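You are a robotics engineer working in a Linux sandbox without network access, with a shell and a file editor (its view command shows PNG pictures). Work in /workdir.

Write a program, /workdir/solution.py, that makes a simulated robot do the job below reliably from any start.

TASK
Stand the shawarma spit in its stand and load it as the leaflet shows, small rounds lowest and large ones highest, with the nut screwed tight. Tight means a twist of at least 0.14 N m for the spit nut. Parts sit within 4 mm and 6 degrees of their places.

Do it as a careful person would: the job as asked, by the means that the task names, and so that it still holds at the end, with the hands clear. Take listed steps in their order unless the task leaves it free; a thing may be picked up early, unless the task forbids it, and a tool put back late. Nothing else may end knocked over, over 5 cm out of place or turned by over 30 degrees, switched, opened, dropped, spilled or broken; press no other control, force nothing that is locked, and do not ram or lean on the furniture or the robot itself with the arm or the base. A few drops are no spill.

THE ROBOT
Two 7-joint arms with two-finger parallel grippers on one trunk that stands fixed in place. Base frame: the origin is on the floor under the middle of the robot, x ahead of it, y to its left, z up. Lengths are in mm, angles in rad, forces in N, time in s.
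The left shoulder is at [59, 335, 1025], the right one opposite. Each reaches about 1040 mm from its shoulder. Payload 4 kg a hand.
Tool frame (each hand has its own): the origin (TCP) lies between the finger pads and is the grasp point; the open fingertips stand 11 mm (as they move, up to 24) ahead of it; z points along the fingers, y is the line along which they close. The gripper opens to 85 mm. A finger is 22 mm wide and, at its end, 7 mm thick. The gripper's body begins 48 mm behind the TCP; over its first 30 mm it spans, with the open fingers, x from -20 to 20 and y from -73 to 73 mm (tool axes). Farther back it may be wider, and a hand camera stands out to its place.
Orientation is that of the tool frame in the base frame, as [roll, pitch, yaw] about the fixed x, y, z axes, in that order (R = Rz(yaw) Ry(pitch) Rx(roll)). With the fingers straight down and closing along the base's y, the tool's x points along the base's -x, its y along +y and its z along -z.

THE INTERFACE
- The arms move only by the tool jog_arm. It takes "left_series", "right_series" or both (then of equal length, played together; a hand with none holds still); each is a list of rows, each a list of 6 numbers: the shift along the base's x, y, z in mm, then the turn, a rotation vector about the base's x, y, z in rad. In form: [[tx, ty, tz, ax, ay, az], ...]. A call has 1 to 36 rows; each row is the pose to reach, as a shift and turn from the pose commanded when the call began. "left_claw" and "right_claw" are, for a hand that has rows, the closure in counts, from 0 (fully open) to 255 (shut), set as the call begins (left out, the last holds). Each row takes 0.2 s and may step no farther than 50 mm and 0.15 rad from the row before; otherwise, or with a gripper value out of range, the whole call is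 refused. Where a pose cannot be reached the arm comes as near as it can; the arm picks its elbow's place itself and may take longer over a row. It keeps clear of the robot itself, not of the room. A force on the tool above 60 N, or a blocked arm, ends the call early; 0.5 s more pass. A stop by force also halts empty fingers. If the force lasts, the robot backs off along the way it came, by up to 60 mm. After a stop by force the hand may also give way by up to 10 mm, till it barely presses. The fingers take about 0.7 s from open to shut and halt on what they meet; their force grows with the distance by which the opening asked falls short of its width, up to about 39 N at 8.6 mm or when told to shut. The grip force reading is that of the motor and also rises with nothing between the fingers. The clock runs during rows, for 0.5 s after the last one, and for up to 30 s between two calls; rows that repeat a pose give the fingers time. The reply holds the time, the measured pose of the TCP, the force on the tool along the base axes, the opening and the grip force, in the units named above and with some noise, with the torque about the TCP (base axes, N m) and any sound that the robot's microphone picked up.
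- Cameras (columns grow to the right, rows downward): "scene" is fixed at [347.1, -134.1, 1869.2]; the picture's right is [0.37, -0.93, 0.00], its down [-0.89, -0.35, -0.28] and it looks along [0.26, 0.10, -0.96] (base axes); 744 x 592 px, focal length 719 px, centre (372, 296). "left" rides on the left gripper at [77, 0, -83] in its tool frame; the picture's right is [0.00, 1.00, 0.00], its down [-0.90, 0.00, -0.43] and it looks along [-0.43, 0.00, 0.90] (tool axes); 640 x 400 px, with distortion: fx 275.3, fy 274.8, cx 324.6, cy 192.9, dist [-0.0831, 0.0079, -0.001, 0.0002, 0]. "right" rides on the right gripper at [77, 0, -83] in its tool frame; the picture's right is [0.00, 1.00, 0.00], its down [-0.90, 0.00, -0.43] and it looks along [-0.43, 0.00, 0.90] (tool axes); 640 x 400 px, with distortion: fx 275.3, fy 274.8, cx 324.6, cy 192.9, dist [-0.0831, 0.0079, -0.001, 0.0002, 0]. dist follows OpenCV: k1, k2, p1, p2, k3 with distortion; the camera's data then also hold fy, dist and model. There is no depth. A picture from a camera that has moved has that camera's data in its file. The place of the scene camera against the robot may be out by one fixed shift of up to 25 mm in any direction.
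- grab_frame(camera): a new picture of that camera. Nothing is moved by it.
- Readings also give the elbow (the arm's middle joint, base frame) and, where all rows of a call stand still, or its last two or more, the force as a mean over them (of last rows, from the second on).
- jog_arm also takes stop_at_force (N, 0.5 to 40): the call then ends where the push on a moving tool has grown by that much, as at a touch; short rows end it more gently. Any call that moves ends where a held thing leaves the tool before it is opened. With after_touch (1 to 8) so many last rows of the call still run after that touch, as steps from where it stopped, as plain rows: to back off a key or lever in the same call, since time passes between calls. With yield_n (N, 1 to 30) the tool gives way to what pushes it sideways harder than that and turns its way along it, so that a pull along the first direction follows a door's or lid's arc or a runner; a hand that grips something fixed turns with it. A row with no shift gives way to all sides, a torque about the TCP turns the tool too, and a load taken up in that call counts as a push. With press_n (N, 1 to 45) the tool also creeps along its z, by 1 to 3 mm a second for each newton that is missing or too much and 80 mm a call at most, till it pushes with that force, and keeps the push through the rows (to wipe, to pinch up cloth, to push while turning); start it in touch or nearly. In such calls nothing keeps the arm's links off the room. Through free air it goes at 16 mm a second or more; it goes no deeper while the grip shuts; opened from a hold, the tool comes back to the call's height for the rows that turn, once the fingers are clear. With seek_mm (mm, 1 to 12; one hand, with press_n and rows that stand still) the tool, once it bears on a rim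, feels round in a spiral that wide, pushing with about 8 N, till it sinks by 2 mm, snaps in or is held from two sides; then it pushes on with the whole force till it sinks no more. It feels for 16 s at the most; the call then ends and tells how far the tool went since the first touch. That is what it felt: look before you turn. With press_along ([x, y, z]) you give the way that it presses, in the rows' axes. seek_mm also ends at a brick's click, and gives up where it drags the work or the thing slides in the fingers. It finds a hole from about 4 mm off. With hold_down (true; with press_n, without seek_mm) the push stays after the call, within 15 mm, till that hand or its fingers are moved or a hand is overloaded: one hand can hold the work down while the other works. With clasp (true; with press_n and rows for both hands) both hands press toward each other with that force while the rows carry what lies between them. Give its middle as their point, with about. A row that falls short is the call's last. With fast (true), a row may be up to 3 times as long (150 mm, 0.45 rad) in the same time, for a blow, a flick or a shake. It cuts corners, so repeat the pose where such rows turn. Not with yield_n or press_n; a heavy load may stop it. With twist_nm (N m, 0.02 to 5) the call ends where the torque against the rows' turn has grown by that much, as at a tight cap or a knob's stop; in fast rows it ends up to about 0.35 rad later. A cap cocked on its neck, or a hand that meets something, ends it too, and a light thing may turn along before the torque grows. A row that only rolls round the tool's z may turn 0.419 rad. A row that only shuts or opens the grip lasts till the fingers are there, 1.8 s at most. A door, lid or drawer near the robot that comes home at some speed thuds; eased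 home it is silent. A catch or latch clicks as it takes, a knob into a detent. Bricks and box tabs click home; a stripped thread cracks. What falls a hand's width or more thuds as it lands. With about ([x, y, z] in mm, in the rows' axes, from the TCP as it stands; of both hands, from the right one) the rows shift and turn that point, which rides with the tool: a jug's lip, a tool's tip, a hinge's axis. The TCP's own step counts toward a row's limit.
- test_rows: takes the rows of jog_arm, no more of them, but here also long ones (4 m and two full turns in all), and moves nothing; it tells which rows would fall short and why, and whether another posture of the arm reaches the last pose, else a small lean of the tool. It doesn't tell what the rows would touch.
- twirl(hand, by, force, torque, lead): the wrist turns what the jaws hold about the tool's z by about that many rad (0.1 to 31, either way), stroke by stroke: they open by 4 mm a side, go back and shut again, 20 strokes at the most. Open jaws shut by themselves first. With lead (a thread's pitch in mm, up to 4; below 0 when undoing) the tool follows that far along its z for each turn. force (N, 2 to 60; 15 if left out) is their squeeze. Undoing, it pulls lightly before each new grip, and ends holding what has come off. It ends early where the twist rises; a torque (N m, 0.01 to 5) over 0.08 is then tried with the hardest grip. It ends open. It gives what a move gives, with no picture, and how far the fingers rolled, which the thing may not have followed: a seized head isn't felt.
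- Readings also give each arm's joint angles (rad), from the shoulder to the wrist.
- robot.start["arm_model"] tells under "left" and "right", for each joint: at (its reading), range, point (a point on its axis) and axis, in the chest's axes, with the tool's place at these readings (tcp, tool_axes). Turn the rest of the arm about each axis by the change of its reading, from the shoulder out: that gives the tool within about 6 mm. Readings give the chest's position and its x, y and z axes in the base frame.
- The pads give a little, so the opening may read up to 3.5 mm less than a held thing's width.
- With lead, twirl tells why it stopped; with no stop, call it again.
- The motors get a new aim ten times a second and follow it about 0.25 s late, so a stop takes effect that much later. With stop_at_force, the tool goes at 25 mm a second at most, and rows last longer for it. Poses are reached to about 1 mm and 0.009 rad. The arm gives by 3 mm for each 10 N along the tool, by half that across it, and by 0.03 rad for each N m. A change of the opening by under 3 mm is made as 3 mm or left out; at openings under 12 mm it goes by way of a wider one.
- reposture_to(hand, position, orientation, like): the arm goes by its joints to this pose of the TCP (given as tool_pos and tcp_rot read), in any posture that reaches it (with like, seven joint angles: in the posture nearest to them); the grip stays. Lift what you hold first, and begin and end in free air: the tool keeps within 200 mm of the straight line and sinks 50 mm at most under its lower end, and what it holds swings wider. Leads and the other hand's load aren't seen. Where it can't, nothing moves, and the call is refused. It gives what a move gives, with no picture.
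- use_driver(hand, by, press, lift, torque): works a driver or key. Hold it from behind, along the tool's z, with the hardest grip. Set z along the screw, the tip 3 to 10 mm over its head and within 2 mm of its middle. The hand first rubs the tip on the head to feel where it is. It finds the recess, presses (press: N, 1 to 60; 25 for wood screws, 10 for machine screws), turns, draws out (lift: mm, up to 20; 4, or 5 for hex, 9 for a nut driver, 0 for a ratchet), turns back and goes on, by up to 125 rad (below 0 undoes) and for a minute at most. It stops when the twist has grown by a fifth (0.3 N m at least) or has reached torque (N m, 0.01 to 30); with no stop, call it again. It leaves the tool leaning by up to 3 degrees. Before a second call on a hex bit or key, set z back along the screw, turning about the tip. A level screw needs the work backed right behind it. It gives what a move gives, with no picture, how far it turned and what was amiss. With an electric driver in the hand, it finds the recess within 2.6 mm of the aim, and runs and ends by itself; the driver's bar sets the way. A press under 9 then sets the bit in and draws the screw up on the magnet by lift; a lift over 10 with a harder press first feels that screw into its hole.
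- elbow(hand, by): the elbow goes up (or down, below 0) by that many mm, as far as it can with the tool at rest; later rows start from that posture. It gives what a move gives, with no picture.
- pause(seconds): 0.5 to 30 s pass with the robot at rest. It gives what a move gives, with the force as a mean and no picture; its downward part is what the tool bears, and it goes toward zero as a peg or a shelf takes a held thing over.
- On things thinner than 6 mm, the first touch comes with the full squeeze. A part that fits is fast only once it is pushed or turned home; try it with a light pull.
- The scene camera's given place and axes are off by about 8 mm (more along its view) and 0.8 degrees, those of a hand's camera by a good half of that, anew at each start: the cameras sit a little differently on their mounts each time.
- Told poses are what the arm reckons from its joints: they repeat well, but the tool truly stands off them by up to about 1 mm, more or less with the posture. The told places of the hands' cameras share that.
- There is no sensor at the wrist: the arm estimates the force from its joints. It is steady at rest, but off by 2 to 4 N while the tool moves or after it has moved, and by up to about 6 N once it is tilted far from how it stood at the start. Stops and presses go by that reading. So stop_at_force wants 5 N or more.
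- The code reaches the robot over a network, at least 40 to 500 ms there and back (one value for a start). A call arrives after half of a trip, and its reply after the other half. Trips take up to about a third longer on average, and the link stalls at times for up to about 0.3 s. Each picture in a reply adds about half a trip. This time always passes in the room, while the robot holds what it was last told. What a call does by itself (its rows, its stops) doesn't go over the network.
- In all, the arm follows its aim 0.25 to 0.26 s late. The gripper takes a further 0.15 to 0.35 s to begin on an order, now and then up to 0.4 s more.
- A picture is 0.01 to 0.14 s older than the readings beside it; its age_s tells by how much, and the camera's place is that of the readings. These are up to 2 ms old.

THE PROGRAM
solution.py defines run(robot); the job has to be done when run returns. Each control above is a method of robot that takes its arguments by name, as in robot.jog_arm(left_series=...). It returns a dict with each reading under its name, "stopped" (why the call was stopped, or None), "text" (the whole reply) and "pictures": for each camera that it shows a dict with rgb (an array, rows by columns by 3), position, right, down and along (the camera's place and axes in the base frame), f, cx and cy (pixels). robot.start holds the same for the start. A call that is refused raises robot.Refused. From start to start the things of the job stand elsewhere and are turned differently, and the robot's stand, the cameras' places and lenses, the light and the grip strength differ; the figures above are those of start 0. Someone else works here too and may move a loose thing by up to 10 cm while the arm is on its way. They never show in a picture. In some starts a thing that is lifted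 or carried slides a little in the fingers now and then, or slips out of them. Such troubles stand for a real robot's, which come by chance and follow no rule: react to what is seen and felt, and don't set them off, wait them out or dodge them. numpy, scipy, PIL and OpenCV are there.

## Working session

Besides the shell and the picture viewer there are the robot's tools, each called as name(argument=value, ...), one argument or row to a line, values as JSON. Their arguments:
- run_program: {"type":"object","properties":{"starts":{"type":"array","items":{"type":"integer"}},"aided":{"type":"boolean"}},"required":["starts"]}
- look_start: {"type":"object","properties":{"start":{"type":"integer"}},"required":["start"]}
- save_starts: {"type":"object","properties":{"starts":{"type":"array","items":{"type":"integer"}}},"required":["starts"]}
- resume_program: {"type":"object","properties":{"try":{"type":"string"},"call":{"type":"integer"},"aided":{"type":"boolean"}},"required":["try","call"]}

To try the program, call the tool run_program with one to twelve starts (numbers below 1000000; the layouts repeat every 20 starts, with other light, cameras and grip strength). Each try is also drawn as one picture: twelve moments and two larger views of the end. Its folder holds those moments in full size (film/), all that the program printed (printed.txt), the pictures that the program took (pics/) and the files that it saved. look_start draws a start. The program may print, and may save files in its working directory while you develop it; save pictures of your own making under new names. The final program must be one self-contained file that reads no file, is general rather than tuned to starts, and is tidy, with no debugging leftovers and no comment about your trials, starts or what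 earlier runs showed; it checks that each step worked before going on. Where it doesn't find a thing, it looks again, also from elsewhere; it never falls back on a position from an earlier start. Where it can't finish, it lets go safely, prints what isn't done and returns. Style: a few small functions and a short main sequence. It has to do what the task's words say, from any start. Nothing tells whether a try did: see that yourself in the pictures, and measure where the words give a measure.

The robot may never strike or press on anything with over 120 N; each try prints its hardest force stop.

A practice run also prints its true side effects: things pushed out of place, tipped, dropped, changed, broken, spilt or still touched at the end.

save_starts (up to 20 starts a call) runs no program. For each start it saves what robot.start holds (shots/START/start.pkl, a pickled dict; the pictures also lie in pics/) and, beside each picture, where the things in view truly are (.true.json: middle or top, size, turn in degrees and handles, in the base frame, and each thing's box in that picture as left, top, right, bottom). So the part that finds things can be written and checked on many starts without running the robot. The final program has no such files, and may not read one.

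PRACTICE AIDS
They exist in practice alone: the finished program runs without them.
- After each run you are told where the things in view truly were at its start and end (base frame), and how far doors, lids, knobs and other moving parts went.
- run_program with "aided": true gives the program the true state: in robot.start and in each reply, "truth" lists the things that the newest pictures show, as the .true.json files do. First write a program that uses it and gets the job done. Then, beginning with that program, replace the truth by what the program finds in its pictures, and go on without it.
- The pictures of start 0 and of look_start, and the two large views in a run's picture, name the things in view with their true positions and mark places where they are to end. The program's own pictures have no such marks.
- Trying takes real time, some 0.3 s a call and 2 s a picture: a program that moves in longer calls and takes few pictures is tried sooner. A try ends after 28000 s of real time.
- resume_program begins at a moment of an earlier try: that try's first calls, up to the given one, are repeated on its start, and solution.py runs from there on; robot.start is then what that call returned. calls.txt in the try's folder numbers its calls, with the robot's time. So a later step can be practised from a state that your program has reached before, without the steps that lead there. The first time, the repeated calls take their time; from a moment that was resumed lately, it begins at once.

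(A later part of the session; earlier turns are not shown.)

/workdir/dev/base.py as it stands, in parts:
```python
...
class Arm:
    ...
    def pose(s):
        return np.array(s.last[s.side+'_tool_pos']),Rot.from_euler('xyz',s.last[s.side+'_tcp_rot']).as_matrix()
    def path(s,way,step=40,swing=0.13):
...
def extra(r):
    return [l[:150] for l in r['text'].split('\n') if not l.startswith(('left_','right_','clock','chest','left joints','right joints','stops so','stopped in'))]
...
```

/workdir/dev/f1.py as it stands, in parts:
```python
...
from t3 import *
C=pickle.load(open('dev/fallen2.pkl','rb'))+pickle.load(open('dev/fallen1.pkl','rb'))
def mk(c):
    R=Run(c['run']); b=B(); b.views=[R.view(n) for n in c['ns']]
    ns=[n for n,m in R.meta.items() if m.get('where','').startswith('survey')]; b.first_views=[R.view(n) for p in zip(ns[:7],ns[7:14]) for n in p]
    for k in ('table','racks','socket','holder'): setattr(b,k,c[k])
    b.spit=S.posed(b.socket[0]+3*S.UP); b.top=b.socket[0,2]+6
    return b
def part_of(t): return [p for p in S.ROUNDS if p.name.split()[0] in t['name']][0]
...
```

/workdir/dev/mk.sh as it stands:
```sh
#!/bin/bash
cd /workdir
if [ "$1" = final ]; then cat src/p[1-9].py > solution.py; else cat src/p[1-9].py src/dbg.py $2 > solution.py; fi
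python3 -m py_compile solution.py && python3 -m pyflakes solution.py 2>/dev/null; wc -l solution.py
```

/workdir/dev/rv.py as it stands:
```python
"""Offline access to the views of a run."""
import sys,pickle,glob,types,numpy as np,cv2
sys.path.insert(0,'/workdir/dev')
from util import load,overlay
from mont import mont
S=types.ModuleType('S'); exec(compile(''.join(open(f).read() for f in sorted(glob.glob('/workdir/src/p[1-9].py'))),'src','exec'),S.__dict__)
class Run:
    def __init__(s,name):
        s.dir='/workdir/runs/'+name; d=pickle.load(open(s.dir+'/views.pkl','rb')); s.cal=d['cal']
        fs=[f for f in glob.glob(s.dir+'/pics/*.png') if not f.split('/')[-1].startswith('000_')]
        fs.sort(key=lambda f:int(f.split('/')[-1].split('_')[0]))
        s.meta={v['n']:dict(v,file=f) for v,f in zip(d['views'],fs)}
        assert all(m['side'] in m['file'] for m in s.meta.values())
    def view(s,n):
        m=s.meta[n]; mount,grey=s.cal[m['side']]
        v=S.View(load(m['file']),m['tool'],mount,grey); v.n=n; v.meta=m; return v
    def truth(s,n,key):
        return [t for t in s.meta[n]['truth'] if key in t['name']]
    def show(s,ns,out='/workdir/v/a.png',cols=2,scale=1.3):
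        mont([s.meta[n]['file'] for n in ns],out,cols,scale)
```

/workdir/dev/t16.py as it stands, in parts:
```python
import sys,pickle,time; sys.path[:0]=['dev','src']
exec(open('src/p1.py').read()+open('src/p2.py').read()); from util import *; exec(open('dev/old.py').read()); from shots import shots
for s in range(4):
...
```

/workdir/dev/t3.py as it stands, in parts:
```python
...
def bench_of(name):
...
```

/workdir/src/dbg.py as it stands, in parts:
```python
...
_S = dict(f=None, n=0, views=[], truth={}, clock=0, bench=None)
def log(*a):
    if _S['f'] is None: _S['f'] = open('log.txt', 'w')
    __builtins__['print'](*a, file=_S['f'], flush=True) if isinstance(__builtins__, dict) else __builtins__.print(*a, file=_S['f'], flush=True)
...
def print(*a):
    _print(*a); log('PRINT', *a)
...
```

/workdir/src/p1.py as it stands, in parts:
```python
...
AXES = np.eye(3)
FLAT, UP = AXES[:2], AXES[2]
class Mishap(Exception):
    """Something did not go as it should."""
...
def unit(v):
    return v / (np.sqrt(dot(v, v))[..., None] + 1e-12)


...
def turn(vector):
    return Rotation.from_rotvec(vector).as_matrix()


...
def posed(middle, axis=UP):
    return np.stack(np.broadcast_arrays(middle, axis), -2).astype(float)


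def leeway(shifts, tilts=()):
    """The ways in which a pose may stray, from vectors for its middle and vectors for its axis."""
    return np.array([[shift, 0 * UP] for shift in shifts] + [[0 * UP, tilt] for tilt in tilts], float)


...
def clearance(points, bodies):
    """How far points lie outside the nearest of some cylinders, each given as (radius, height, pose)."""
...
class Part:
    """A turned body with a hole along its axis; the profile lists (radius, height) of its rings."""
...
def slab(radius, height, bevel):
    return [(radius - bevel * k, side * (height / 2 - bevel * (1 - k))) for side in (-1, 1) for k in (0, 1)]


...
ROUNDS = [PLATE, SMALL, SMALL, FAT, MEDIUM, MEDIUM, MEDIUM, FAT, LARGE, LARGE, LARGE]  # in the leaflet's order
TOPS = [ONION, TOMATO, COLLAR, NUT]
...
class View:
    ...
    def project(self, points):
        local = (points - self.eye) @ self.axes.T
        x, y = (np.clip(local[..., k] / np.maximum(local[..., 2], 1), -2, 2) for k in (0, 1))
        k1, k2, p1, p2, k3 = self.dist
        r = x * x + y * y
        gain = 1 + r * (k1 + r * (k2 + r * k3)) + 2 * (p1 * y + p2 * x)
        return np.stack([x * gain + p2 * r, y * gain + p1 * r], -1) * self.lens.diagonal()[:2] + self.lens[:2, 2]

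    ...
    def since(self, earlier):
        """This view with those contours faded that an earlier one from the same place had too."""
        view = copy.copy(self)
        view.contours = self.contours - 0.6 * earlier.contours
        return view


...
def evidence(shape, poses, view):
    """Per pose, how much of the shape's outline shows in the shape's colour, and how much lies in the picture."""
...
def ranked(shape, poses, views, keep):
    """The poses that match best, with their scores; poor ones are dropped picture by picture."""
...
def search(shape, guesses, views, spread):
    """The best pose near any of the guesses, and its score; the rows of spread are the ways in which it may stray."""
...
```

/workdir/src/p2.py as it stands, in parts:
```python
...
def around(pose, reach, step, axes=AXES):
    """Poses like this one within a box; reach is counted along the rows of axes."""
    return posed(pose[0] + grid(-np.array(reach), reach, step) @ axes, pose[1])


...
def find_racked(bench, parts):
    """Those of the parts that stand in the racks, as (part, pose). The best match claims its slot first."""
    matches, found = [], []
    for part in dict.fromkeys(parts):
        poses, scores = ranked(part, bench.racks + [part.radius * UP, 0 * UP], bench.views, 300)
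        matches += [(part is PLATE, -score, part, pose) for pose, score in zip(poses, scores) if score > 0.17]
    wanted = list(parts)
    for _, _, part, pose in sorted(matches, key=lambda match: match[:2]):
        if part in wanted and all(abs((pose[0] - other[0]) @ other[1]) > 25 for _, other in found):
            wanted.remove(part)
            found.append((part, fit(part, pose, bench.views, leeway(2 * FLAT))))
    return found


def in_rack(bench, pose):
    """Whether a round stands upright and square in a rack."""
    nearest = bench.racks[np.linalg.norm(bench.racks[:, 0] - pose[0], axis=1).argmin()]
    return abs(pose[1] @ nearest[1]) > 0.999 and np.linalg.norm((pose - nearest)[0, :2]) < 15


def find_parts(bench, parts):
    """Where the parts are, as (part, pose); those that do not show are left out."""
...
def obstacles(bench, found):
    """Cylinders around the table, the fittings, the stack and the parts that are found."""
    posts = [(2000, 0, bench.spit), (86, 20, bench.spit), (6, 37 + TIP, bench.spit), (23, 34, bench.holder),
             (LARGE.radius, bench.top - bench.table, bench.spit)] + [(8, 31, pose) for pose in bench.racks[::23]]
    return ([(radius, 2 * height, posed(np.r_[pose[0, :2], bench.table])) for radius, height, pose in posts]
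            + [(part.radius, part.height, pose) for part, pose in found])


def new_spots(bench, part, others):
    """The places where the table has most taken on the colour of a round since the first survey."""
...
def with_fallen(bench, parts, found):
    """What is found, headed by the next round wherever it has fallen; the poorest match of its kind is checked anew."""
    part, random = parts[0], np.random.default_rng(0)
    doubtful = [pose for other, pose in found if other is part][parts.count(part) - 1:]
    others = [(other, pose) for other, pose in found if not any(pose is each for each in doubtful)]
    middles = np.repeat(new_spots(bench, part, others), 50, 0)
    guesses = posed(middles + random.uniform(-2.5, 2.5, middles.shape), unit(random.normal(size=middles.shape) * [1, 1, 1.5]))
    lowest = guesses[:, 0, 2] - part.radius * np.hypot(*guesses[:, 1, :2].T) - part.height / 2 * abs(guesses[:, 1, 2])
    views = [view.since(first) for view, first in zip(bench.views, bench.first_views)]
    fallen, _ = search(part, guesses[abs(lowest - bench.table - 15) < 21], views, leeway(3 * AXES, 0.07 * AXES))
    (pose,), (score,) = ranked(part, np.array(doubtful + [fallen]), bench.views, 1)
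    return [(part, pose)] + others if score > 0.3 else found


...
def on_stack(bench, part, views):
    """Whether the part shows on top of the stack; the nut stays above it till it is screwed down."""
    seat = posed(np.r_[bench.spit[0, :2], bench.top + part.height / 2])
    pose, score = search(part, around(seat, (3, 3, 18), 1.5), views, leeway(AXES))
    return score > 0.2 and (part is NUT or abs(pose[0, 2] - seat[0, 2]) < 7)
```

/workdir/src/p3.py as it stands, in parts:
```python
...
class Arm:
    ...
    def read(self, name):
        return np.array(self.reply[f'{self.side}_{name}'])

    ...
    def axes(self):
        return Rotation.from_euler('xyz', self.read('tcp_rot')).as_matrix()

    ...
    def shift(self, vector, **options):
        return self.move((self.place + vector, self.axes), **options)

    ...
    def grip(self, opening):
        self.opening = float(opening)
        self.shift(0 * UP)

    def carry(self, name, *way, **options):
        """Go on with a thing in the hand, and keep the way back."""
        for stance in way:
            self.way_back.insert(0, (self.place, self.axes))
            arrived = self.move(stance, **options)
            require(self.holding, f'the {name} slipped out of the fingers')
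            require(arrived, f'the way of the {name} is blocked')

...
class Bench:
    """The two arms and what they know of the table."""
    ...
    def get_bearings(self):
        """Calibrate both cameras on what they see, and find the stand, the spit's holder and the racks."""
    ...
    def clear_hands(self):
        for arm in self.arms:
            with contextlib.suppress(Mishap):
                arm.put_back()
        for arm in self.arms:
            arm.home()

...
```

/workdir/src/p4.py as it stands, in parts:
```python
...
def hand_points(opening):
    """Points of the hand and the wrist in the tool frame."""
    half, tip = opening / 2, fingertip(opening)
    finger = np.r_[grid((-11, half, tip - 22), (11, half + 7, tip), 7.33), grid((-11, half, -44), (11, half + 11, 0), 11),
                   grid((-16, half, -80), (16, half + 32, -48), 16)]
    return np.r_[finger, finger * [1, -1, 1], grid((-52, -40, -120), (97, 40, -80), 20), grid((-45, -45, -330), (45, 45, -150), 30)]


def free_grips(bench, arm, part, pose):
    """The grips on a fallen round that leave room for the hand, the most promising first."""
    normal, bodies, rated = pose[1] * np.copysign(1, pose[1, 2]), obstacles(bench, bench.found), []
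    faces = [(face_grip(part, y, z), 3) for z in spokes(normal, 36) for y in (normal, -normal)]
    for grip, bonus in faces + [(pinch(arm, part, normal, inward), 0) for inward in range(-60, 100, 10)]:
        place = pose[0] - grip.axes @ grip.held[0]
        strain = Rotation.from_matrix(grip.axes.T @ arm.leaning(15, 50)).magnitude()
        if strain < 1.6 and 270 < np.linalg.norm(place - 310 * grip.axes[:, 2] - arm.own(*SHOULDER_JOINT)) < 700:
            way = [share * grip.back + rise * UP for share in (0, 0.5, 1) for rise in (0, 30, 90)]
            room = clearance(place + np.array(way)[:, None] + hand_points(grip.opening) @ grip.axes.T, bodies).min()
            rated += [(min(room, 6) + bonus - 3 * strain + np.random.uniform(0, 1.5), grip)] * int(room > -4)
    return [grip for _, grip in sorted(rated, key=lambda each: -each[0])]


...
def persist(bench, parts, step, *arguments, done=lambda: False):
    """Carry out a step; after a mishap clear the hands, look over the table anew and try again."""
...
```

View /workdir/v/a.png

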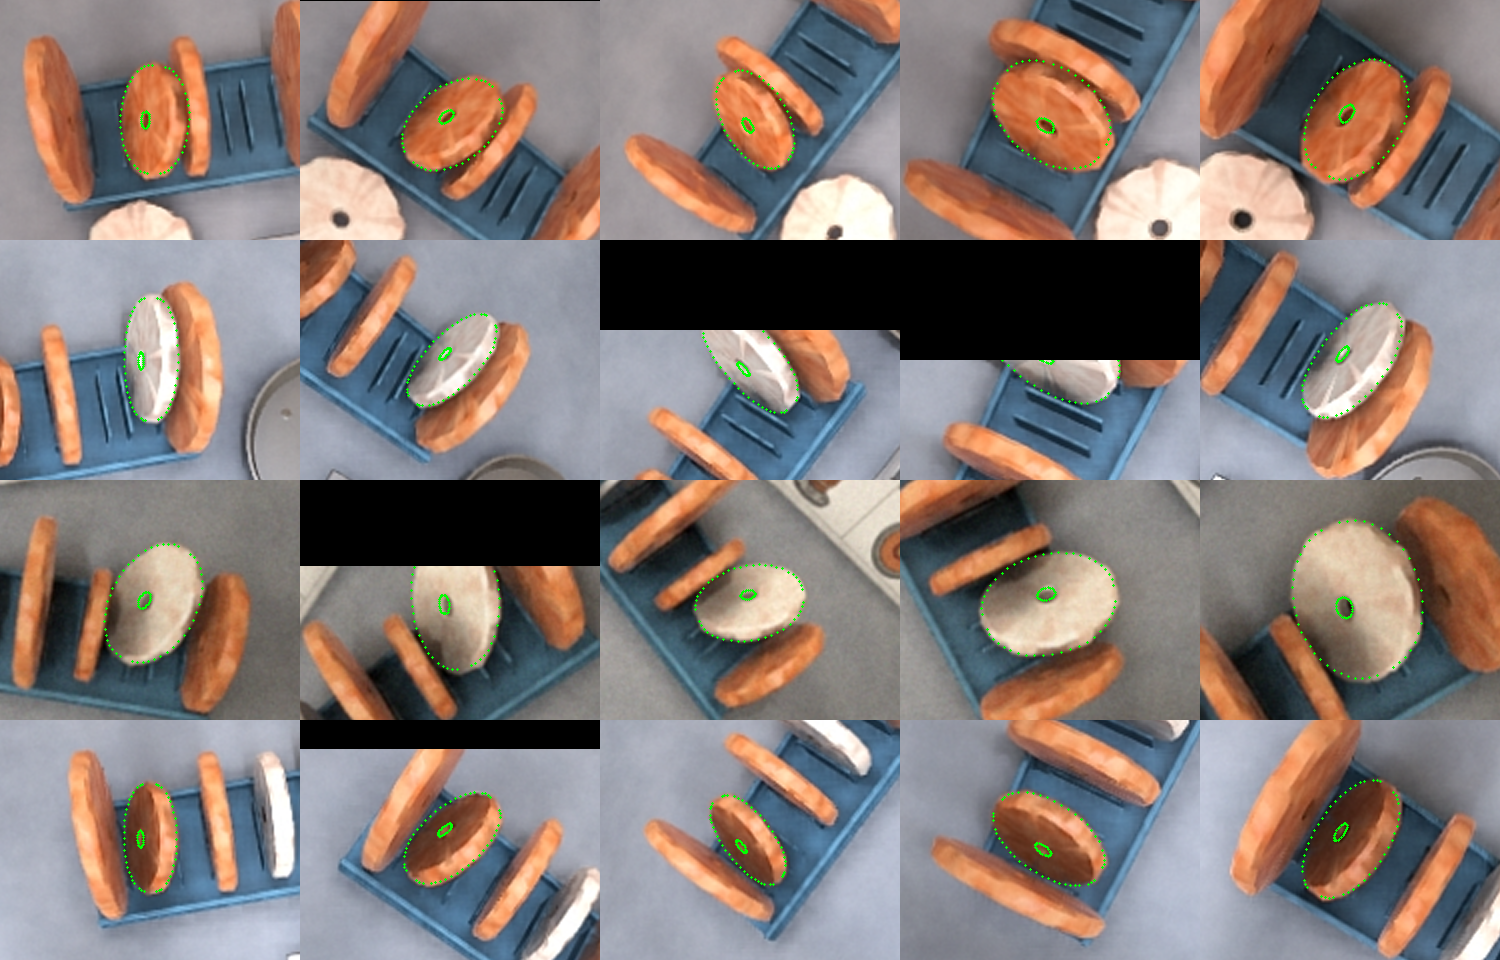

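```bash
cd /workdir && python3 - <<'E'
p=open('src/p1.py').read()
p=p.replace('''        """This view with those contours faded that an earlier one from the same place had too."""
        view = copy.copy(self)
        view.contours = self.contours - 0.6 * earlier.contours''','''        """This view with those contours faded that an earlier one from the same place had too."""
        view = copy.copy(self)
        view.contours = self.contours - 0.85 * earlier.contours''')
open('src/p1.py','w').write(p)
p=open('src/p2.py').read()
p=p.replace('''    views = [view.since(first) for view, first in zip(bench.views, bench.first_views)]
    fallen, _ = search(part, guesses[abs(lowest - bench.table - 15) < 21], views, leeway(3 * AXES, 0.07 * AXES))
''','''    views, spread = [view.since(first) for view, first in zip(bench.views, bench.first_views)], leeway(3 * AXES, 0.07 * AXES)
    fallen, _ = search(part, guesses[abs(lowest - bench.table - 15) < 21], views, spread)
    fallen, _ = search(part, around(fallen, (9, 9, 9), 3), bench.views, spread)
''')
open('src/p2.py','w').write(p)
p=open('src/p4.py').read()
p=p.replace("int(room > -4)","int(room > -8)")
open('src/p4.py','w').write(p)
E
export OMP_NUM_THREADS=1 OPENBLAS_NUM_THREADS=1; (python3 dev/f3.py 0 > v/o0.txt &  python3 dev/f3.py 1 > v/o1.txt; wait); sort -n v/o0.txt v/o1.txt | cut -c1-140
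```

```text
0 fat r [753.0, -327.0, 793.0] 40 | fat r [-0.3 -0.1  3.5] tilt 40 sc 0.53 19+0s n25  [face z [10 -2 -1] x [2 8 6] room 6] [face z [ 9 -3 -2
1 large [555.0, 227.0, 756.0] 9 | large [-0.2  1.3  0.7] tilt 7 sc 0.69 16+0s n24  [pinch z [ 7 -2 -7] x [ 6 -3  7] room 18] [pinch z [ 7  0
2 small [773.0, 305.0, 801.0] 58 | small [-2.  -0.8  1.8] tilt 60 sc 0.54 18+0s n21  [face z [10 -2 -2] x [3 5 8] room -4] [face z [ 8 -3 -5
3 mediu [783.0, -69.0, 760.0] 15 | mediu [-0.3  0.7  0.5] tilt 13 sc 0.72 17+0s n12  [pinch z [ 5  5 -7] x [8 2 6] room -2] [pinch z [ 4 -4 
4 fat r [573.0, 153.0, 764.0] 157 | fat r [-0.7  1.2 -0.4] tilt 19 sc 0.60 18+0s n25  [pinch z [ 8 -4 -5] x [ 4 -3  9] room 11] [pinch z [ 9
5 fat r [751.0, -340.0, 791.0] 63 | fat r [-178.8  494.2  -27.4] tilt 19 sc 0.60 19+0s n0 
6 mediu [748.0, -444.0, 750.0] 4 | mediu [0.3 2.2 3.2] tilt 4 sc 0.66 18+0s n17  [pinch z [ 6  4 -7] x [6 3 7] room 7] [pinch z [ 7  3 -7] x
7 large [802.0, 23.0, 761.0] 166 | large [-1.5  1.   0.1] tilt 12 sc 0.77 17+0s n9  [pinch z [ 5 -2 -8] x [8 0 6] room 9] [pinch z [ 5 -3 -8
8 fat r [755.0, -327.0, 793.0] 40 | fat r [-2.3 -0.1  2.3] tilt 40 sc 0.51 19+0s n25  [face z [ 9 -3 -2] x [3 7 6] room 5] [face z [10 -2 -1
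9 large [627.0, 281.0, 747.0] 180 | large [-0.8  1.1  1.7] tilt 3 sc 0.75 16+0s n22  [pinch z [ 3 -7 -7] x [ 4 -6  7] room 6] [pinch z [ 1 -
10 large [802.0, 52.0, 759.0] 168 | large [-0.4 -0.3  0.1] tilt 10 sc 0.78 17+0s n10  [pinch z [ 6 -2 -8] x [8 0 6] room 5] [pinch z [ 5 -3 
11 fat r [653.0, 296.0, 747.0] 0 | fat r [-1.1  0.4  1.9] tilt 4 sc 0.72 19+0s n22  [pinch z [ 7 -3 -7] x [ 7 -1  7] room 2] [pinch z [ 6 -4
12 foot  [731.0, -215.0, 802.0] 123 | fat r [  27.2 -117.9   -8.8] tilt 90 sc 0.53 18+0s n20  [face z [ 8  0 -5] x [5 0 8] room 16] [face z 
13 small [752.0, 267.0, 802.0] 121 | small [-0.8 -0.6  0.7] tilt 58 sc 0.60 18+0s n19  [face z [10  1 -1] x [ 2 -5  8] room 0] [face z [ 9  
14 mediu [883.0, -200.0, 747.0] 180 | mediu [-0.6  0.4  0.3] tilt 2 sc 0.70 17+0s n13  [pinch z [ 5 -5 -7] x [ 4 -6  7] room -1] [pinch z [ 
15 fat r [756.0, -310.0, 806.0] 58 | fat r [-1.5  0.3  2.5] tilt 58 sc 0.56 18+0s n23  [face z [10  1  2] x [-3  5  8] room 0] [face z [10  
16 large [736.0, 132.0, 774.0] 28 | large [0.1 1.2 0.7] tilt 27 sc 0.61 17+0s n22  [face z [ 7 -7 -2] x [7 5 4] room 2] [pinch z [ 7  6 -4] 
17 small [759.0, 309.0, 811.0] 66 | small [-2.7 -1.1  0.3] tilt 66 sc 0.60 18+0s n25  [face z [10  1 -1] x [1 4 9] room 4] [face z [10  1  1
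18 fat r [677.0, 209.0, 759.0] 8 | fat r [-1.3  0.1  1.9] tilt 10 sc 0.55 18+0s n19  [pinch z [ 8 -2 -6] x [6 0 8] room 16] [pinch z [ 8 -3 
19 fat r [676.0, -320.0, 757.0] 13 | fat r [ 0.  -1.2  2.4] tilt 13 sc 0.54 19+0s n21  [pinch z [ 8  1 -5] x [5 1 8] room 12] [pinch z [ 8 -
20 foot  [751.0, -190.0, 777.0] 135 | large [  8.  -49.2  31.9] tilt 90 sc 0.58 17+0s n14  [face z [ 7  0 -7] x [7 0 7] room 16] [face z [ 5
21 small [761.0, 296.0, 787.0] 117 | small [0.9 1.2 2.7] tilt 63 sc 0.39 18+0s n22  [face z [ 8  3 -6] x [ 6 -4  7] room 7] [face z [ 9  1 -
22 small [760.0, -287.0, 792.0] 156 | small [-2.1  0.3  0.3] tilt 20 sc 0.54 18+0s n21  [face z [ 9  3 -2] x [ 4 -9  3] room 5] [pinch z [ 1
23 fat r [779.0, 163.0, 795.0] 100 | fat r [-3.8  3.3 10. ] tilt 82 sc 0.44 18+0s n13  [face z [10  0 -2] x [ 2 -1 10] room -5] [face z [ 9 
24 small [818.0, -60.0, 747.0] 0 | small [-1.4  0.7 -0.3] tilt 3 sc 0.72 19+0s n12  [pinch z [ 7 -2 -7] x [ 6 -3  7] room 3] [pinch z [ 7 -3
25 mediu [746.0, 245.0, 797.0] 46 | mediu [-1.8  0.7  0.3] tilt 43 sc 0.56 18+0s n23  [face z [ 9 -2 -2] x [3 7 7] room 8] [face z [10 -1 -1
26 mediu [829.0, -46.0, 761.0] 0 | mediu [-1.9  0.4 -0.1] tilt 2 sc 0.74 19+0s n0 
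27 large [749.0, 73.0, 766.0] 167 | large [-0.8  0.6 -1.4] tilt 12 sc 0.75 17+0s n14  [pinch z [ 5  3 -8] x [6 6 5] room 8] [pinch z [ 5  2 
28 mediu [856.0, -532.0, 747.0] 180 | mediu [-1.6  1.2  1.7] tilt 2 sc 0.71 17+0s n11  [pinch z [ 7  3 -7] x [7 2 7] room 8] [pinch z [ 7  2
29 large [748.0, 90.0, 772.0] 174 | large [-0.4  2.3 -0.3] tilt 5 sc 0.73 17+0s n18  [pinch z [ 7  2 -7] x [6 2 7] room 6] [pinch z [ 7  4 -
30 small [766.0, 305.0, 801.0] 59 | small [-2.1 -1.1  1.4] tilt 60 sc 0.56 18+0s n26  [face z [10 -1 -1] x [1 5 9] room 1] [face z [10  0  1
31 fat r [782.0, -331.0, 792.0] 129 | fat r [-2.7 -0.1  1. ] tilt 50 sc 0.56 19+1s n22  [face z [10  2 -2] x [ 2 -6  7] room 5] [face z [ 9 
32 fat r [785.0, -330.0, 792.0] 127 | fat r [-2.3  0.3  0.8] tilt 53 sc 0.56 18+1s n22  [face z [ 9  2 -3] x [ 4 -6  7] room -6] [face z [ 7
33 fat r [801.0, -336.0, 789.0] 141 | fat r [-2.3 -0.5  0.3] tilt 38 sc 0.58 18+1s n22  [pinch z [ 4  0 -9] x [5 8 2] room 17] [pinch z [ 6 
34 large [840.0, 97.0, 788.0] 145 | large [  7.1 -47.4 -41.1] tilt 2 sc 0.80 15+0s n13  [pinch z [ 7 -3 -7] x [ 7 -2  7] room 3] [pinch z [ 
```

```bash
cd /workdir && cat > dev/f5.py <<'E'
import sys,re,time,copy; sys.path.insert(0,'dev')
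from f1 import *
class Rob:
    start={}
s0=S.search
def s1(shape,g,views,spread):
    p,s=s0(shape,g,views,spread)
    if shape is S.PLATE: print('  search',len(g),p[0],p[1]*10,round(s,2))
    return p,s
S.search=s1
for i in map(int,sys.argv[1:]):
    c=C[i]; b0=mk(c); t=c['t']; part=part_of(t)
    b=S.Bench(Rob())
    for k in ('table','racks','socket','holder','views','first_views'): setattr(b,k,getattr(b0,k))
    parts=list(S.ROUNDS); extra=[]
    for u in c['all']:
        if u is not t and ('round' in u['name'] or 'plate' in u['name']) and (abs(u['tilt']-90)>9):
            parts.remove(part_of(u)); extra.append((S.Part('x',S.slab(part_of(u).radius,40 if abs(u['tilt']-90)>60 else 60,1),1,None),S.posed(u['centre'],S.UP if abs(u['tilt']-90)>60 else S.AXES[1])))
    parts.remove(part); parts=[part]+parts+S.TOPS
    F=S.find_parts(b,parts)+extra; print(t); F2=S.with_fallen(b,parts,F)
    sp=S.new_spots(b,part,[f for f in F if f[0] is not part]); d=np.linalg.norm(sp-t['centre'],axis=1); print('nearest spot',d.min(),d.argmin())
    rng=np.random.default_rng(0); g=S.posed(np.array(t['centre'])+rng.uniform(-2,2,(3000,3)),S.unit(rng.normal(size=(3000,3))))
    p,s=S.search(part,g,b.views,S.leeway(S.AXES,0.05*S.AXES))
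    for k in (0.6,0.85):
        vs=[copy.copy(v) for v in b.views]
        for v,f in zip(vs,b.first_views): v.contours=v.contours-k*f.contours
        print(k,S.ranked(part,p[None],vs,1)[1]*100)
    print([ (S.evidence(part,p[None],v)[0]*100).round().astype(int).tolist() for v in b.views])
E
python3 dev/f5.py 12 20
```

```text
{'name': 'foot plate', 'centre': [731.0, -215.0, 802.0], 'size': [82.0, 82.0, 6.0], 'yaw': 74.0, 'tilt': 123, 'foot_top_z': [760.0, 843.0]}
  search 374653 [648.3 286.  764. ] [ 1.3  4.  -9.1] 0.34
  search 343 [651.3 287.8 756.9] [ 0.1  1.5 -9.9] 0.38
nearest spot 4.060788100849398 459
  search 3000 [ 729.7 -215.4  802.6] [-0.1  8.3  5.6] 0.43
0.6 [35.]
0.85 [32.2]
[[41, 100], [47, 100], [48, 100], [50, 100], [0, 0], [53, 100], [0, 0], [54, 100], [27, 100], [63, 100], [1, 17], [12, 100], [41, 100], [29, 100]]
{'name': 'foot plate', 'centre': [751.0, -190.0, 777.0], 'size': [82.0, 82.0, 6.0], 'yaw': 82.0, 'tilt': 135, 'foot_top_z': [743.0, 812.0]}
  search 349128 [705.3 -29.2 817. ] [ 9.   4.4 -0.3] 0.24
  search 343 [709.9 -37.6 821.3] [9.4 3.3 0.4] 0.22
nearest spot 5.287721626560908 711
  search 3000 [ 750.1 -188.5  778.1] [ 0.1 -7.  -7.1] 0.28
0.6 [20.4]
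0.85 [18.2]
[[24, 100], [36, 100], [25, 100], [37, 100], [0, 0], [37, 100], [0, 0], [33, 83], [2, 100], [35, 100], [0, 33], [6, 100], [31, 100], [20, 100]]
```

```bash
cd /workdir && cat > dev/f6.py <<'E'
import sys,re,time,copy; sys.path.insert(0,'dev')
from t3 import *
ds=sorted(sum([glob.glob('runs/'+p) for p in ('021*','027*','028*','029*')],[]))[int(sys.argv[1])::2]
for d in ds:
    b=bench_of(d.split('/')[-1]); b.views=b.first
    out=[]
    for k in (0.45,0.25):
        for v in b.views: v.dark=k*np.median(v.smooth.max(-1))
        g=b.racks+[41*S.UP,0*S.UP]; P,sc=S.ranked(S.PLATE,g,b.views,1400)
        slots=np.array([148,194,240,286,332,-148,-240,-286,-332,-378]); free=abs(P[:,0,1:2]-slots).min(1)>25; true=abs(P[:,0,1]+194)<5
        out.append(f"{sc[true].max():.2f}/{sc[free&(abs(P[:,0,1]+194)>12)].max(initial=0):.2f}")
    print(d,*out,flush=True)
E
export OMP_NUM_THREADS=1 OPENBLAS_NUM_THREADS=1; (python3 dev/f6.py 0 > v/o0.txt &  python3 dev/f6.py 1 > v/o1.txt; wait); sort v/o0.txt v/o1.txt
```

```text
runs/021_start0 0.22/0.10 0.25/0.10
runs/021_start1 0.21/0.09 0.25/0.09
runs/021_start10 0.24/0.10 0.25/0.11
runs/021_start4 0.21/0.10 0.27/0.10
runs/021_start5 0.23/0.10 0.25/0.10
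runs/021_start6 0.21/0.10 0.24/0.10
runs/021_start7 0.22/0.10 0.25/0.11
runs/021_start8 0.22/0.10 0.25/0.10
runs/027_start11 0.21/0.10 0.25/0.11
runs/027_start12 0.22/0.10 0.25/0.10
runs/027_start13 0.23/0.10 0.26/0.11
runs/027_start14 0.23/0.11 0.25/0.11
runs/027_start15 0.23/0.10 0.25/0.11
runs/027_start16 0.22/0.10 0.25/0.10
runs/027_start17 0.21/0.10 0.24/0.10
runs/027_start18 0.23/0.10 0.27/0.10
runs/028_start0 0.22/0.10 0.24/0.10
runs/028_start1 0.20/0.10 0.24/0.10
runs/028_start23 0.24/0.10 0.26/0.11
runs/028_start3 0.23/0.11 0.27/0.11
runs/029_start11 0.20/0.10 0.24/0.10
runs/029_start12 0.22/0.10 0.25/0.10
runs/029_start13 0.23/0.10 0.28/0.10
runs/029_start14 0.23/0.11 0.26/0.11
runs/029_start15 0.22/0.11 0.25/0.12
runs/029_start16 0.22/0.10 0.24/0.10
runs/029_start2 0.24/0.11 0.27/0.13
runs/029_start9 0.24/0.10 0.27/0.11
```

```bash
cd /workdir && sed -i 's/if score > 0.17\]/if score > 0.15]/' src/p2.py && cat > dev/n12.py <<'E'

_bring0, _retrieve0, _free0, _with0, _load0 = bring, retrieve, free_grips, with_fallen, load
_D = dict(rng=None, done=set())
def _tr(part, near):
    T = sorted([t for t in _S['truth'] if part.name.split()[0] in t['name']], key=lambda t: np.linalg.norm(np.array(t['centre']) - near))
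    return (T[0]['centre'], T[0]['tilt']) if T else None
def bring(bench, arm, part, held):
    rng, k = _D['rng'], len(bench.loaded)
    if k in _D['done'] or rng.uniform() > 0.7:
        _D['done'].add(k); return _bring0(bench, arm, part, held)
    _D['done'].add(k)
    h = rng.uniform(60, 190)
    arm.carry(part.name, (arm.place + 50 * UP, arm.axes), step=12)
    arm.carry(part.name, (arm.place + (h - 50) * UP, arm.axes), step=35)
    off = np.array([rng.uniform(-25, 15), rng.uniform(-22, 22), 0]) * (h > 110) + [0, rng.uniform(-6, 6), 0]
    arm.carry(part.name, (arm.place + off, turn(np.radians([rng.uniform(-14, 14), 0, rng.uniform(-10, 10)])) @ arm.axes), step=35)
    arm.way_back = []
    arm.grip(part.height + 8); arm.shift(0 * UP); arm.shift(30 * UP)
    raise Mishap(f'DROP {k} {part.name} {h:.0f}')
def with_fallen(bench, parts, found):
    r = _with0(bench, parts, found)
    log('FALLEN', r[0][0].name, r[0][1][0].round(1), r[0][1][1], 'true', _tr(r[0][0], r[0][1][0]), 'rack' if in_rack(bench, r[0][1]) else '')
    return r
def free_grips(bench, arm, part, pose):
    G = _free0(bench, arm, part, pose)
    for g in G[:1]:
        room = clearance(pose[0] - g.axes @ g.held[0] + hand_points(g.opening) @ g.axes.T, obstacles(bench, bench.found)).min()
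        log('GRIP', 'face' if g.held[1, 1] == 1 else 'pinch', g.axes[:, 2], g.axes[:, 0], f'room {room:.0f} of {len(G)}')
    return G
def load(bench, part):
    _load0(bench, part); log('LOADED', len(bench.loaded), part.name)
def _run0(robot):
    bench, parts = Bench(robot), ROUNDS + TOPS
    _D['rng'] = np.random.default_rng(int(robot.start['pictures']['left']['rgb'].sum()))
    try:
        bench.get_bearings()
        bench.found = find_parts(bench, parts)
        persist(bench, parts, stand_spit)
        while parts[0] in ROUNDS:
            persist(bench, parts, load, parts[0], done=lambda: on_stack(bench, parts[0], bench.views))
            bench.loaded.append(parts.pop(0))
    except (Mishap, robot.Refused) as mishap:
        print(mishap, '- not done:', len(parts))
    bench.clear_hands()
E
dev/mk.sh dev dev/n12.py
```

```text
1165 solution.py
```

run_program(
  starts=[2,9,11,12],
  aided=true,
)

```text
start 2: the program ran to its end; ended at 608 s after 246 calls; force stops 0; side effects: none; picture: runs/030_start2/film.png
truly, at the start (base frame, mm): shawarma spit middle [625.0, 170.0, 877.0], turned -90.0 degrees; foot plate middle [760.0, -194.0, 787.0], turned 90.0 degrees; small chicken round middle [760.0, 286.0, 789.0], turned 90.0 degrees; small chicken round middle [760.0, -286.0, 789.0], turned 90.0 degrees; fat round middle [760.0, 194.0, 794.0], turned 90.0 degrees; medium chicken round middle [760.0, 240.0, 799.0], turned 180.0 degrees; medium chicken round middle [760.0, -148.0, 799.0], turned 180.0 degrees; medium chicken round middle [760.0, -378.0, 799.0], turned 180.0 degrees; fat round middle [760.0, -332.0, 794.0], turned 90.0 degrees; large chicken round middle [760.0, 332.0, 809.0], turned 90.0 degrees; large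 chicken round middle [760.0, 148.0, 809.0], turned 90.0 degrees; large chicken round middle [760.0, -240.0, 809.0], turned 90.0 degrees; onion half middle [519.0, -137.0, 750.0], turned -59.0 degrees; cored tomato middle [617.0, -241.0, 757.0], turned -98.0 degrees; top collar middle [518.0, -336.0, 746.0], turned -79.0 degrees; spit nut middle [554.0, 189.0, 747.0], turned -99.0 degrees
truly, at the end (base frame, mm): shawarma spit middle [690.0, 0.0, 877.0], turned -89.0 degrees; foot plate middle [758.0, -227.0, 787.0], turned 172.0 degrees; small chicken round middle [760.0, 286.0, 789.0], turned 90.0 degrees; small chicken round middle [760.0, -286.0, 789.0], turned 90.0 degrees; fat round middle [760.0, 194.0, 794.0], turned 90.0 degrees; medium chicken round middle [760.0, 240.0, 799.0], turned 180.0 degrees; medium chicken round middle [760.0, -148.0, 799.0], turned 180.0 degrees; medium chicken round middle [760.0, -378.0, 799.0], turned 180.0 degrees; fat round middle [760.0, -332.0, 794.0], turned 90.0 degrees; large chicken round middle [760.0, 332.0, 809.0], turned 90.0 degrees; large chicken round middle [760.0, 148.0, 809.0], turned 90.0 degrees; large chicken round middle [761.0, -245.0, 809.0], turned 90.0 degrees; onion half middle [519.0, -137.0, 750.0], turned -59.0 degrees; cored tomato middle [617.0, -241.0, 757.0], turned -98.0 degrees; top collar middle [518.0, -336.0, 746.0], turned -79.0 degrees; spit nut middle [554.0, 189.0, 747.0], turned -99.0 degrees
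DROP 0 foot plate 154
the foot plate is not to be seen
the foot plate is not to be seen
the foot plate is not to be seen
the foot plate is not to be seen
giving up - not done: 15

start 9: the program ran to its end; ended at 658 s after 270 calls; force stops 0; side effects: none; picture: runs/030_start9/film.png
truly, at the start (base frame, mm): shawarma spit middle [625.0, 170.0, 877.0], turned -90.0 degrees; foot plate middle [760.0, -194.0, 787.0], turned 90.0 degrees; small chicken round middle [760.0, 286.0, 789.0], turned 90.0 degrees; small chicken round middle [760.0, -286.0, 789.0], turned 90.0 degrees; fat round middle [760.0, 194.0, 794.0], turned 90.0 degrees; medium chicken round middle [760.0, 240.0, 799.0], turned 180.0 degrees; medium chicken round middle [760.0, -148.0, 799.0], turned 180.0 degrees; medium chicken round middle [760.0, -378.0, 799.0], turned 180.0 degrees; fat round middle [760.0, -332.0, 794.0], turned 90.0 degrees; large chicken round middle [760.0, 332.0, 809.0], turned 90.0 degrees; large chicken round middle [760.0, 148.0, 809.0], turned 90.0 degrees; large chicken round middle [760.0, -240.0, 809.0], turned 90.0 degrees; onion half middle [584.0, -99.0, 750.0], turned -64.0 degrees; cored tomato middle [639.0, -241.0, 757.0], turned -109.0 degrees; top collar middle [630.0, -352.0, 746.0], turned -121.0 degrees; spit nut middle [556.0, 190.0, 747.0], turned -105.0 degrees
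truly, at the end (base frame, mm): shawarma spit middle [690.0, 0.0, 877.0], turned -90.0 degrees; foot plate middle [758.0, -215.0, 802.0], turned 112.0 degrees; small chicken round middle [760.0, 286.0, 789.0], turned 90.0 degrees; small chicken round middle [760.0, -286.0, 789.0], turned 90.0 degrees; fat round middle [760.0, 194.0, 794.0], turned 90.0 degrees; medium chicken round middle [760.0, 240.0, 799.0], turned 180.0 degrees; medium chicken round middle [760.0, -148.0, 799.0], turned 180.0 degrees; medium chicken round middle [760.0, -378.0, 799.0], turned 180.0 degrees; fat round middle [760.0, -332.0, 794.0], turned 90.0 degrees; large chicken round middle [760.0, 332.0, 809.0], turned 90.0 degrees; large chicken round middle [760.0, 148.0, 809.0], turned 90.0 degrees; large chicken round middle [761.0, -245.0, 809.0], turned 90.0 degrees; onion half middle [584.0, -99.0, 750.0], turned -64.0 degrees; cored tomato middle [639.0, -241.0, 757.0], turned -109.0 degrees; top collar middle [630.0, -352.0, 746.0], turned -121.0 degrees; spit nut middle [556.0, 190.0, 747.0], turned -105.0 degrees
DROP 0 foot plate 87
the foot plate is not to be seen
the foot plate is not to be seen
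the foot plate is not to be seen
the foot plate is not to be seen
giving up - not done: 15

start 11: the program ran to its end; ended at 595 s after 244 calls; force stops 0; side effects: none; picture: runs/030_start11/film.png
truly, at the start (base frame, mm): shawarma spit middle [625.0, 170.0, 877.0], turned -90.0 degrees; foot plate middle [760.0, -194.0, 787.0], turned 90.0 degrees; small chicken round middle [760.0, 286.0, 789.0], turned 90.0 degrees; small chicken round middle [760.0, -286.0, 789.0], turned 90.0 degrees; fat round middle [760.0, 194.0, 794.0], turned 90.0 degrees; medium chicken round middle [760.0, 240.0, 799.0], turned 180.0 degrees; medium chicken round middle [760.0, -148.0, 799.0], turned 180.0 degrees; medium chicken round middle [760.0, -378.0, 799.0], turned 180.0 degrees; fat round middle [760.0, -332.0, 794.0], turned 90.0 degrees; large chicken round middle [760.0, 332.0, 809.0], turned 90.0 degrees; large chicken round middle [760.0, 148.0, 809.0], turned 90.0 degrees; large chicken round middle [760.0, -240.0, 809.0], turned 90.0 degrees; onion half middle [508.0, -50.0, 750.0], turned -83.0 degrees; cored tomato middle [540.0, -136.0, 757.0], turned -94.0 degrees; top collar middle [559.0, -275.0, 746.0], turned -109.0 degrees; spit nut middle [535.0, 287.0, 747.0], turned -91.0 degrees
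truly, at the end (base frame, mm): shawarma spit middle [690.0, 0.0, 877.0], turned -90.0 degrees; foot plate middle [747.0, -195.0, 779.0], turned -88.0 degrees; small chicken round middle [760.0, 286.0, 789.0], turned 90.0 degrees; small chicken round middle [760.0, -286.0, 789.0], turned 90.0 degrees; fat round middle [760.0, 194.0, 794.0], turned 90.0 degrees; medium chicken round middle [760.0, 240.0, 799.0], turned 180.0 degrees; medium chicken round middle [760.0, -148.0, 799.0], turned 180.0 degrees; medium chicken round middle [760.0, -378.0, 799.0], turned 180.0 degrees; fat round middle [760.0, -332.0, 794.0], turned 90.0 degrees; large chicken round middle [760.0, 332.0, 809.0], turned 90.0 degrees; large chicken round middle [760.0, 148.0, 809.0], turned 90.0 degrees; large chicken round middle [761.0, -240.0, 809.0], turned 90.0 degrees; onion half middle [508.0, -50.0, 750.0], turned -83.0 degrees; cored tomato middle [540.0, -136.0, 757.0], turned -94.0 degrees; top collar middle [559.0, -275.0, 746.0], turned -109.0 degrees; spit nut middle [535.0, 287.0, 747.0], turned -91.0 degrees
DROP 0 foot plate 77
the foot plate is not to be seen
the foot plate is not to be seen
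the foot plate is not to be seen
the foot plate is not to be seen
giving up - not done: 15

start 12: the program ran to its end; ended at 527 s after 243 calls; force stops 0; side effects: none; picture: runs/030_start12/film.png
truly, at the start (base frame, mm): shawarma spit middle [625.0, 170.0, 877.0], turned -90.0 degrees; foot plate middle [760.0, -194.0, 787.0], turned 90.0 degrees; small chicken round middle [760.0, 286.0, 789.0], turned 90.0 degrees; small chicken round middle [760.0, -286.0, 789.0], turned 90.0 degrees; fat round middle [760.0, 194.0, 794.0], turned 90.0 degrees; medium chicken round middle [760.0, 240.0, 799.0], turned 180.0 degrees; medium chicken round middle [760.0, -148.0, 799.0], turned 180.0 degrees; medium chicken round middle [760.0, -378.0, 799.0], turned 180.0 degrees; fat round middle [760.0, -332.0, 794.0], turned 90.0 degrees; large chicken round middle [760.0, 332.0, 809.0], turned 90.0 degrees; large chicken round middle [760.0, 148.0, 809.0], turned 90.0 degrees; large chicken round middle [760.0, -240.0, 809.0], turned 90.0 degrees; onion half middle [625.0, -141.0, 750.0], turned -63.0 degrees; cored tomato middle [513.0, -129.0, 757.0], turned -101.0 degrees; top collar middle [538.0, -360.0, 746.0], turned -128.0 degrees; spit nut middle [488.0, 250.0, 747.0], turned -94.0 degrees
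truly, at the end (base frame, mm): shawarma spit middle [690.0, 0.0, 877.0], turned -90.0 degrees; foot plate middle [769.0, -197.0, 778.0], turned -136.0 degrees; small chicken round middle [760.0, 286.0, 789.0], turned 90.0 degrees; small chicken round middle [760.0, -286.0, 789.0], turned 90.0 degrees; fat round middle [760.0, 194.0, 794.0], turned 90.0 degrees; medium chicken round middle [760.0, 240.0, 799.0], turned 180.0 degrees; medium chicken round middle [760.0, -148.0, 799.0], turned 180.0 degrees; medium chicken round middle [760.0, -378.0, 799.0], turned 180.0 degrees; fat round middle [760.0, -332.0, 794.0], turned 90.0 degrees; large chicken round middle [760.0, 332.0, 809.0], turned 90.0 degrees; large chicken round middle [760.0, 148.0, 809.0], turned 90.0 degrees; large chicken round middle [761.0, -240.0, 809.0], turned 91.0 degrees; onion half middle [625.0, -141.0, 750.0], turned -63.0 degrees; cored tomato middle [513.0, -129.0, 757.0], turned -101.0 degrees; top collar middle [538.0, -360.0, 746.0], turned -128.0 degrees; spit nut middle [488.0, 250.0, 747.0], turned -94.0 degrees
DROP 0 foot plate 163
the foot plate is not to be seen
the foot plate is not to be seen
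the foot plate is not to be seen
the foot plate is not to be seen
giving up - not done: 15
```

```bash
cd /workdir && grep -hE "see with_fallen" runs/030*/log.txt | cut -c1-200 | awk 'NR%10==1||NR%10==2'; python3 dev/fallen_data.py dev/fallen3.pkl '030*' && sed -i "s#^C=pickle.load(open('dev/fallen2.pkl','rb'))+pickle.load(open('dev/fallen1.pkl','rb'))#C=sum([pickle.load(open(f'dev/fallen{k}.pkl','rb')) for k in (2,1,3)],[])#" dev/f1.py && python3 - <<'E'
import sys; sys.path.insert(0,'/workdir/dev')
import os; os.chdir('/workdir')
from f1 import *
ims=[]
for run,ctr in (('030_start2',[758,-227,787]),('030_start9',[758,-215,802]),('030_start11',[747,-195,779]),('030_start12',[769,-197,778])):
    b=bench_of(run); ctr=np.array(ctr,float)
    for v in [b.views[k] for k in (1,3,5,9,13)]:
        im=cv2.resize(v.rgb,None,fx=2,fy=2,interpolation=cv2.INTER_CUBIC)
        x,y=np.clip((2*v.project(ctr)).astype(int),0,[1279,799]); ims.append(cv2.copyMakeBorder(im,200,200,200,200,0)[y+80:y+320,x+50:x+350].copy())
cv2.imwrite('v/a.png',np.vstack([np.hstack(ims[i:i+5]) for i in range(0,len(ims),5)])[...,::-1])
E
```

```text
     see with_fallen:482    foot plate [711.5 -40.5 823.3] [-0.92 -0.4   0.02] score 0.24 [77, 94] 9.1s true [747.0, -195.0, 779.0] tilt 37 err [-35.5 154.5  44.3]
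     see with_fallen:483    foot plate [711.9 -39.4 822.5] [-0.92 -0.38  0.  ] score 0.22 [77, 94] 0.5s true [747.0, -195.0, 779.0] tilt 37 err [-35.1 155.6  43.5]
     see with_fallen:482    foot plate [704.1 -30.3 823.6] [0.91 0.42 0.07] score 0.25 [75, 92] 8.5s true [769.0, -197.0, 778.0] tilt 42 err [-64.9 166.7  45.6]
     see with_fallen:483    foot plate [712.8 -28.6 818.1] [0.89 0.44 0.07] score 0.26 [75, 92] 0.6s true [769.0, -197.0, 778.0] tilt 42 err [-56.2 168.4  40.1]
     see with_fallen:482    foot plate [705.6 -31.7 821.1] [0.89 0.45 0.03] score 0.24 [77, 94] 8.4s true [758.0, -227.0, 787.0] tilt 103 err [-52.4 195.3  34.1]
     see with_fallen:483    foot plate [708.9 -38.1 824.7] [0.94 0.35 0.03] score 0.23 [77, 94] 0.5s true [758.0, -227.0, 787.0] tilt 103 err [-49.1 188.9  37.7]
     see with_fallen:482    foot plate [ 757.  -215.2  802.9] [ 0.01 -0.83 -0.55] score 0.28 [75, 92] 8.7s true [758.0, -215.0, 802.0] tilt 123 err [-1.  -0.2  0.9]
     see with_fallen:483    foot plate [ 757.  -215.2  802.9] [ 0.01 -0.83 -0.55] score 0.37 [75, 92] 0.6s true [758.0, -215.0, 802.0] tilt 123 err [-1.  -0.2  0.9]
0 030_start11 77 foot plate [747.0, -195.0, 779.0] 37 -88.0
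1 030_start12 75 foot plate [769.0, -197.0, 778.0] 42 -136.0
2 030_start2 77 foot plate [758.0, -227.0, 787.0] 103 172.0
3 030_start9 75 foot plate [758.0, -215.0, 802.0] 123 112.0Traceback (most recent call last):
  File "/workdir/dev/fallen_data.py", line 31, in <module>
    sheet(list(enumerate(C))[:15],'v/a.png'); sheet(list(enumerate(C))[15:30],'v/b.png')
                                              ~~~~~^^^^^^^^^^^^^^^^^^^^^^^^^^^^^^^^^^^^^
  File "/workdir/dev/fallen_data.py", line 27, in sheet
    cv2.imwrite(out,np.vstack([np.hstack(ims[i:i+5]) for i in range(0,len(ims),5)])[...,::-1])
                    ~~~~~~~~~^^^^^^^^^^^^^^^^^^^^^^^^^^^^^^^^^^^^^^^^^^^^^^^^^^^^^^
    return _nx.concatenate(arrs, 0, dtype=dtype, casting=casting)
           ~~~~~~~~~~~~~~~^^^^^^^^^^^^^^^^^^^^^^^^^^^^^^^^^^^^^^^
ValueError: need at least one array to concatenate
```

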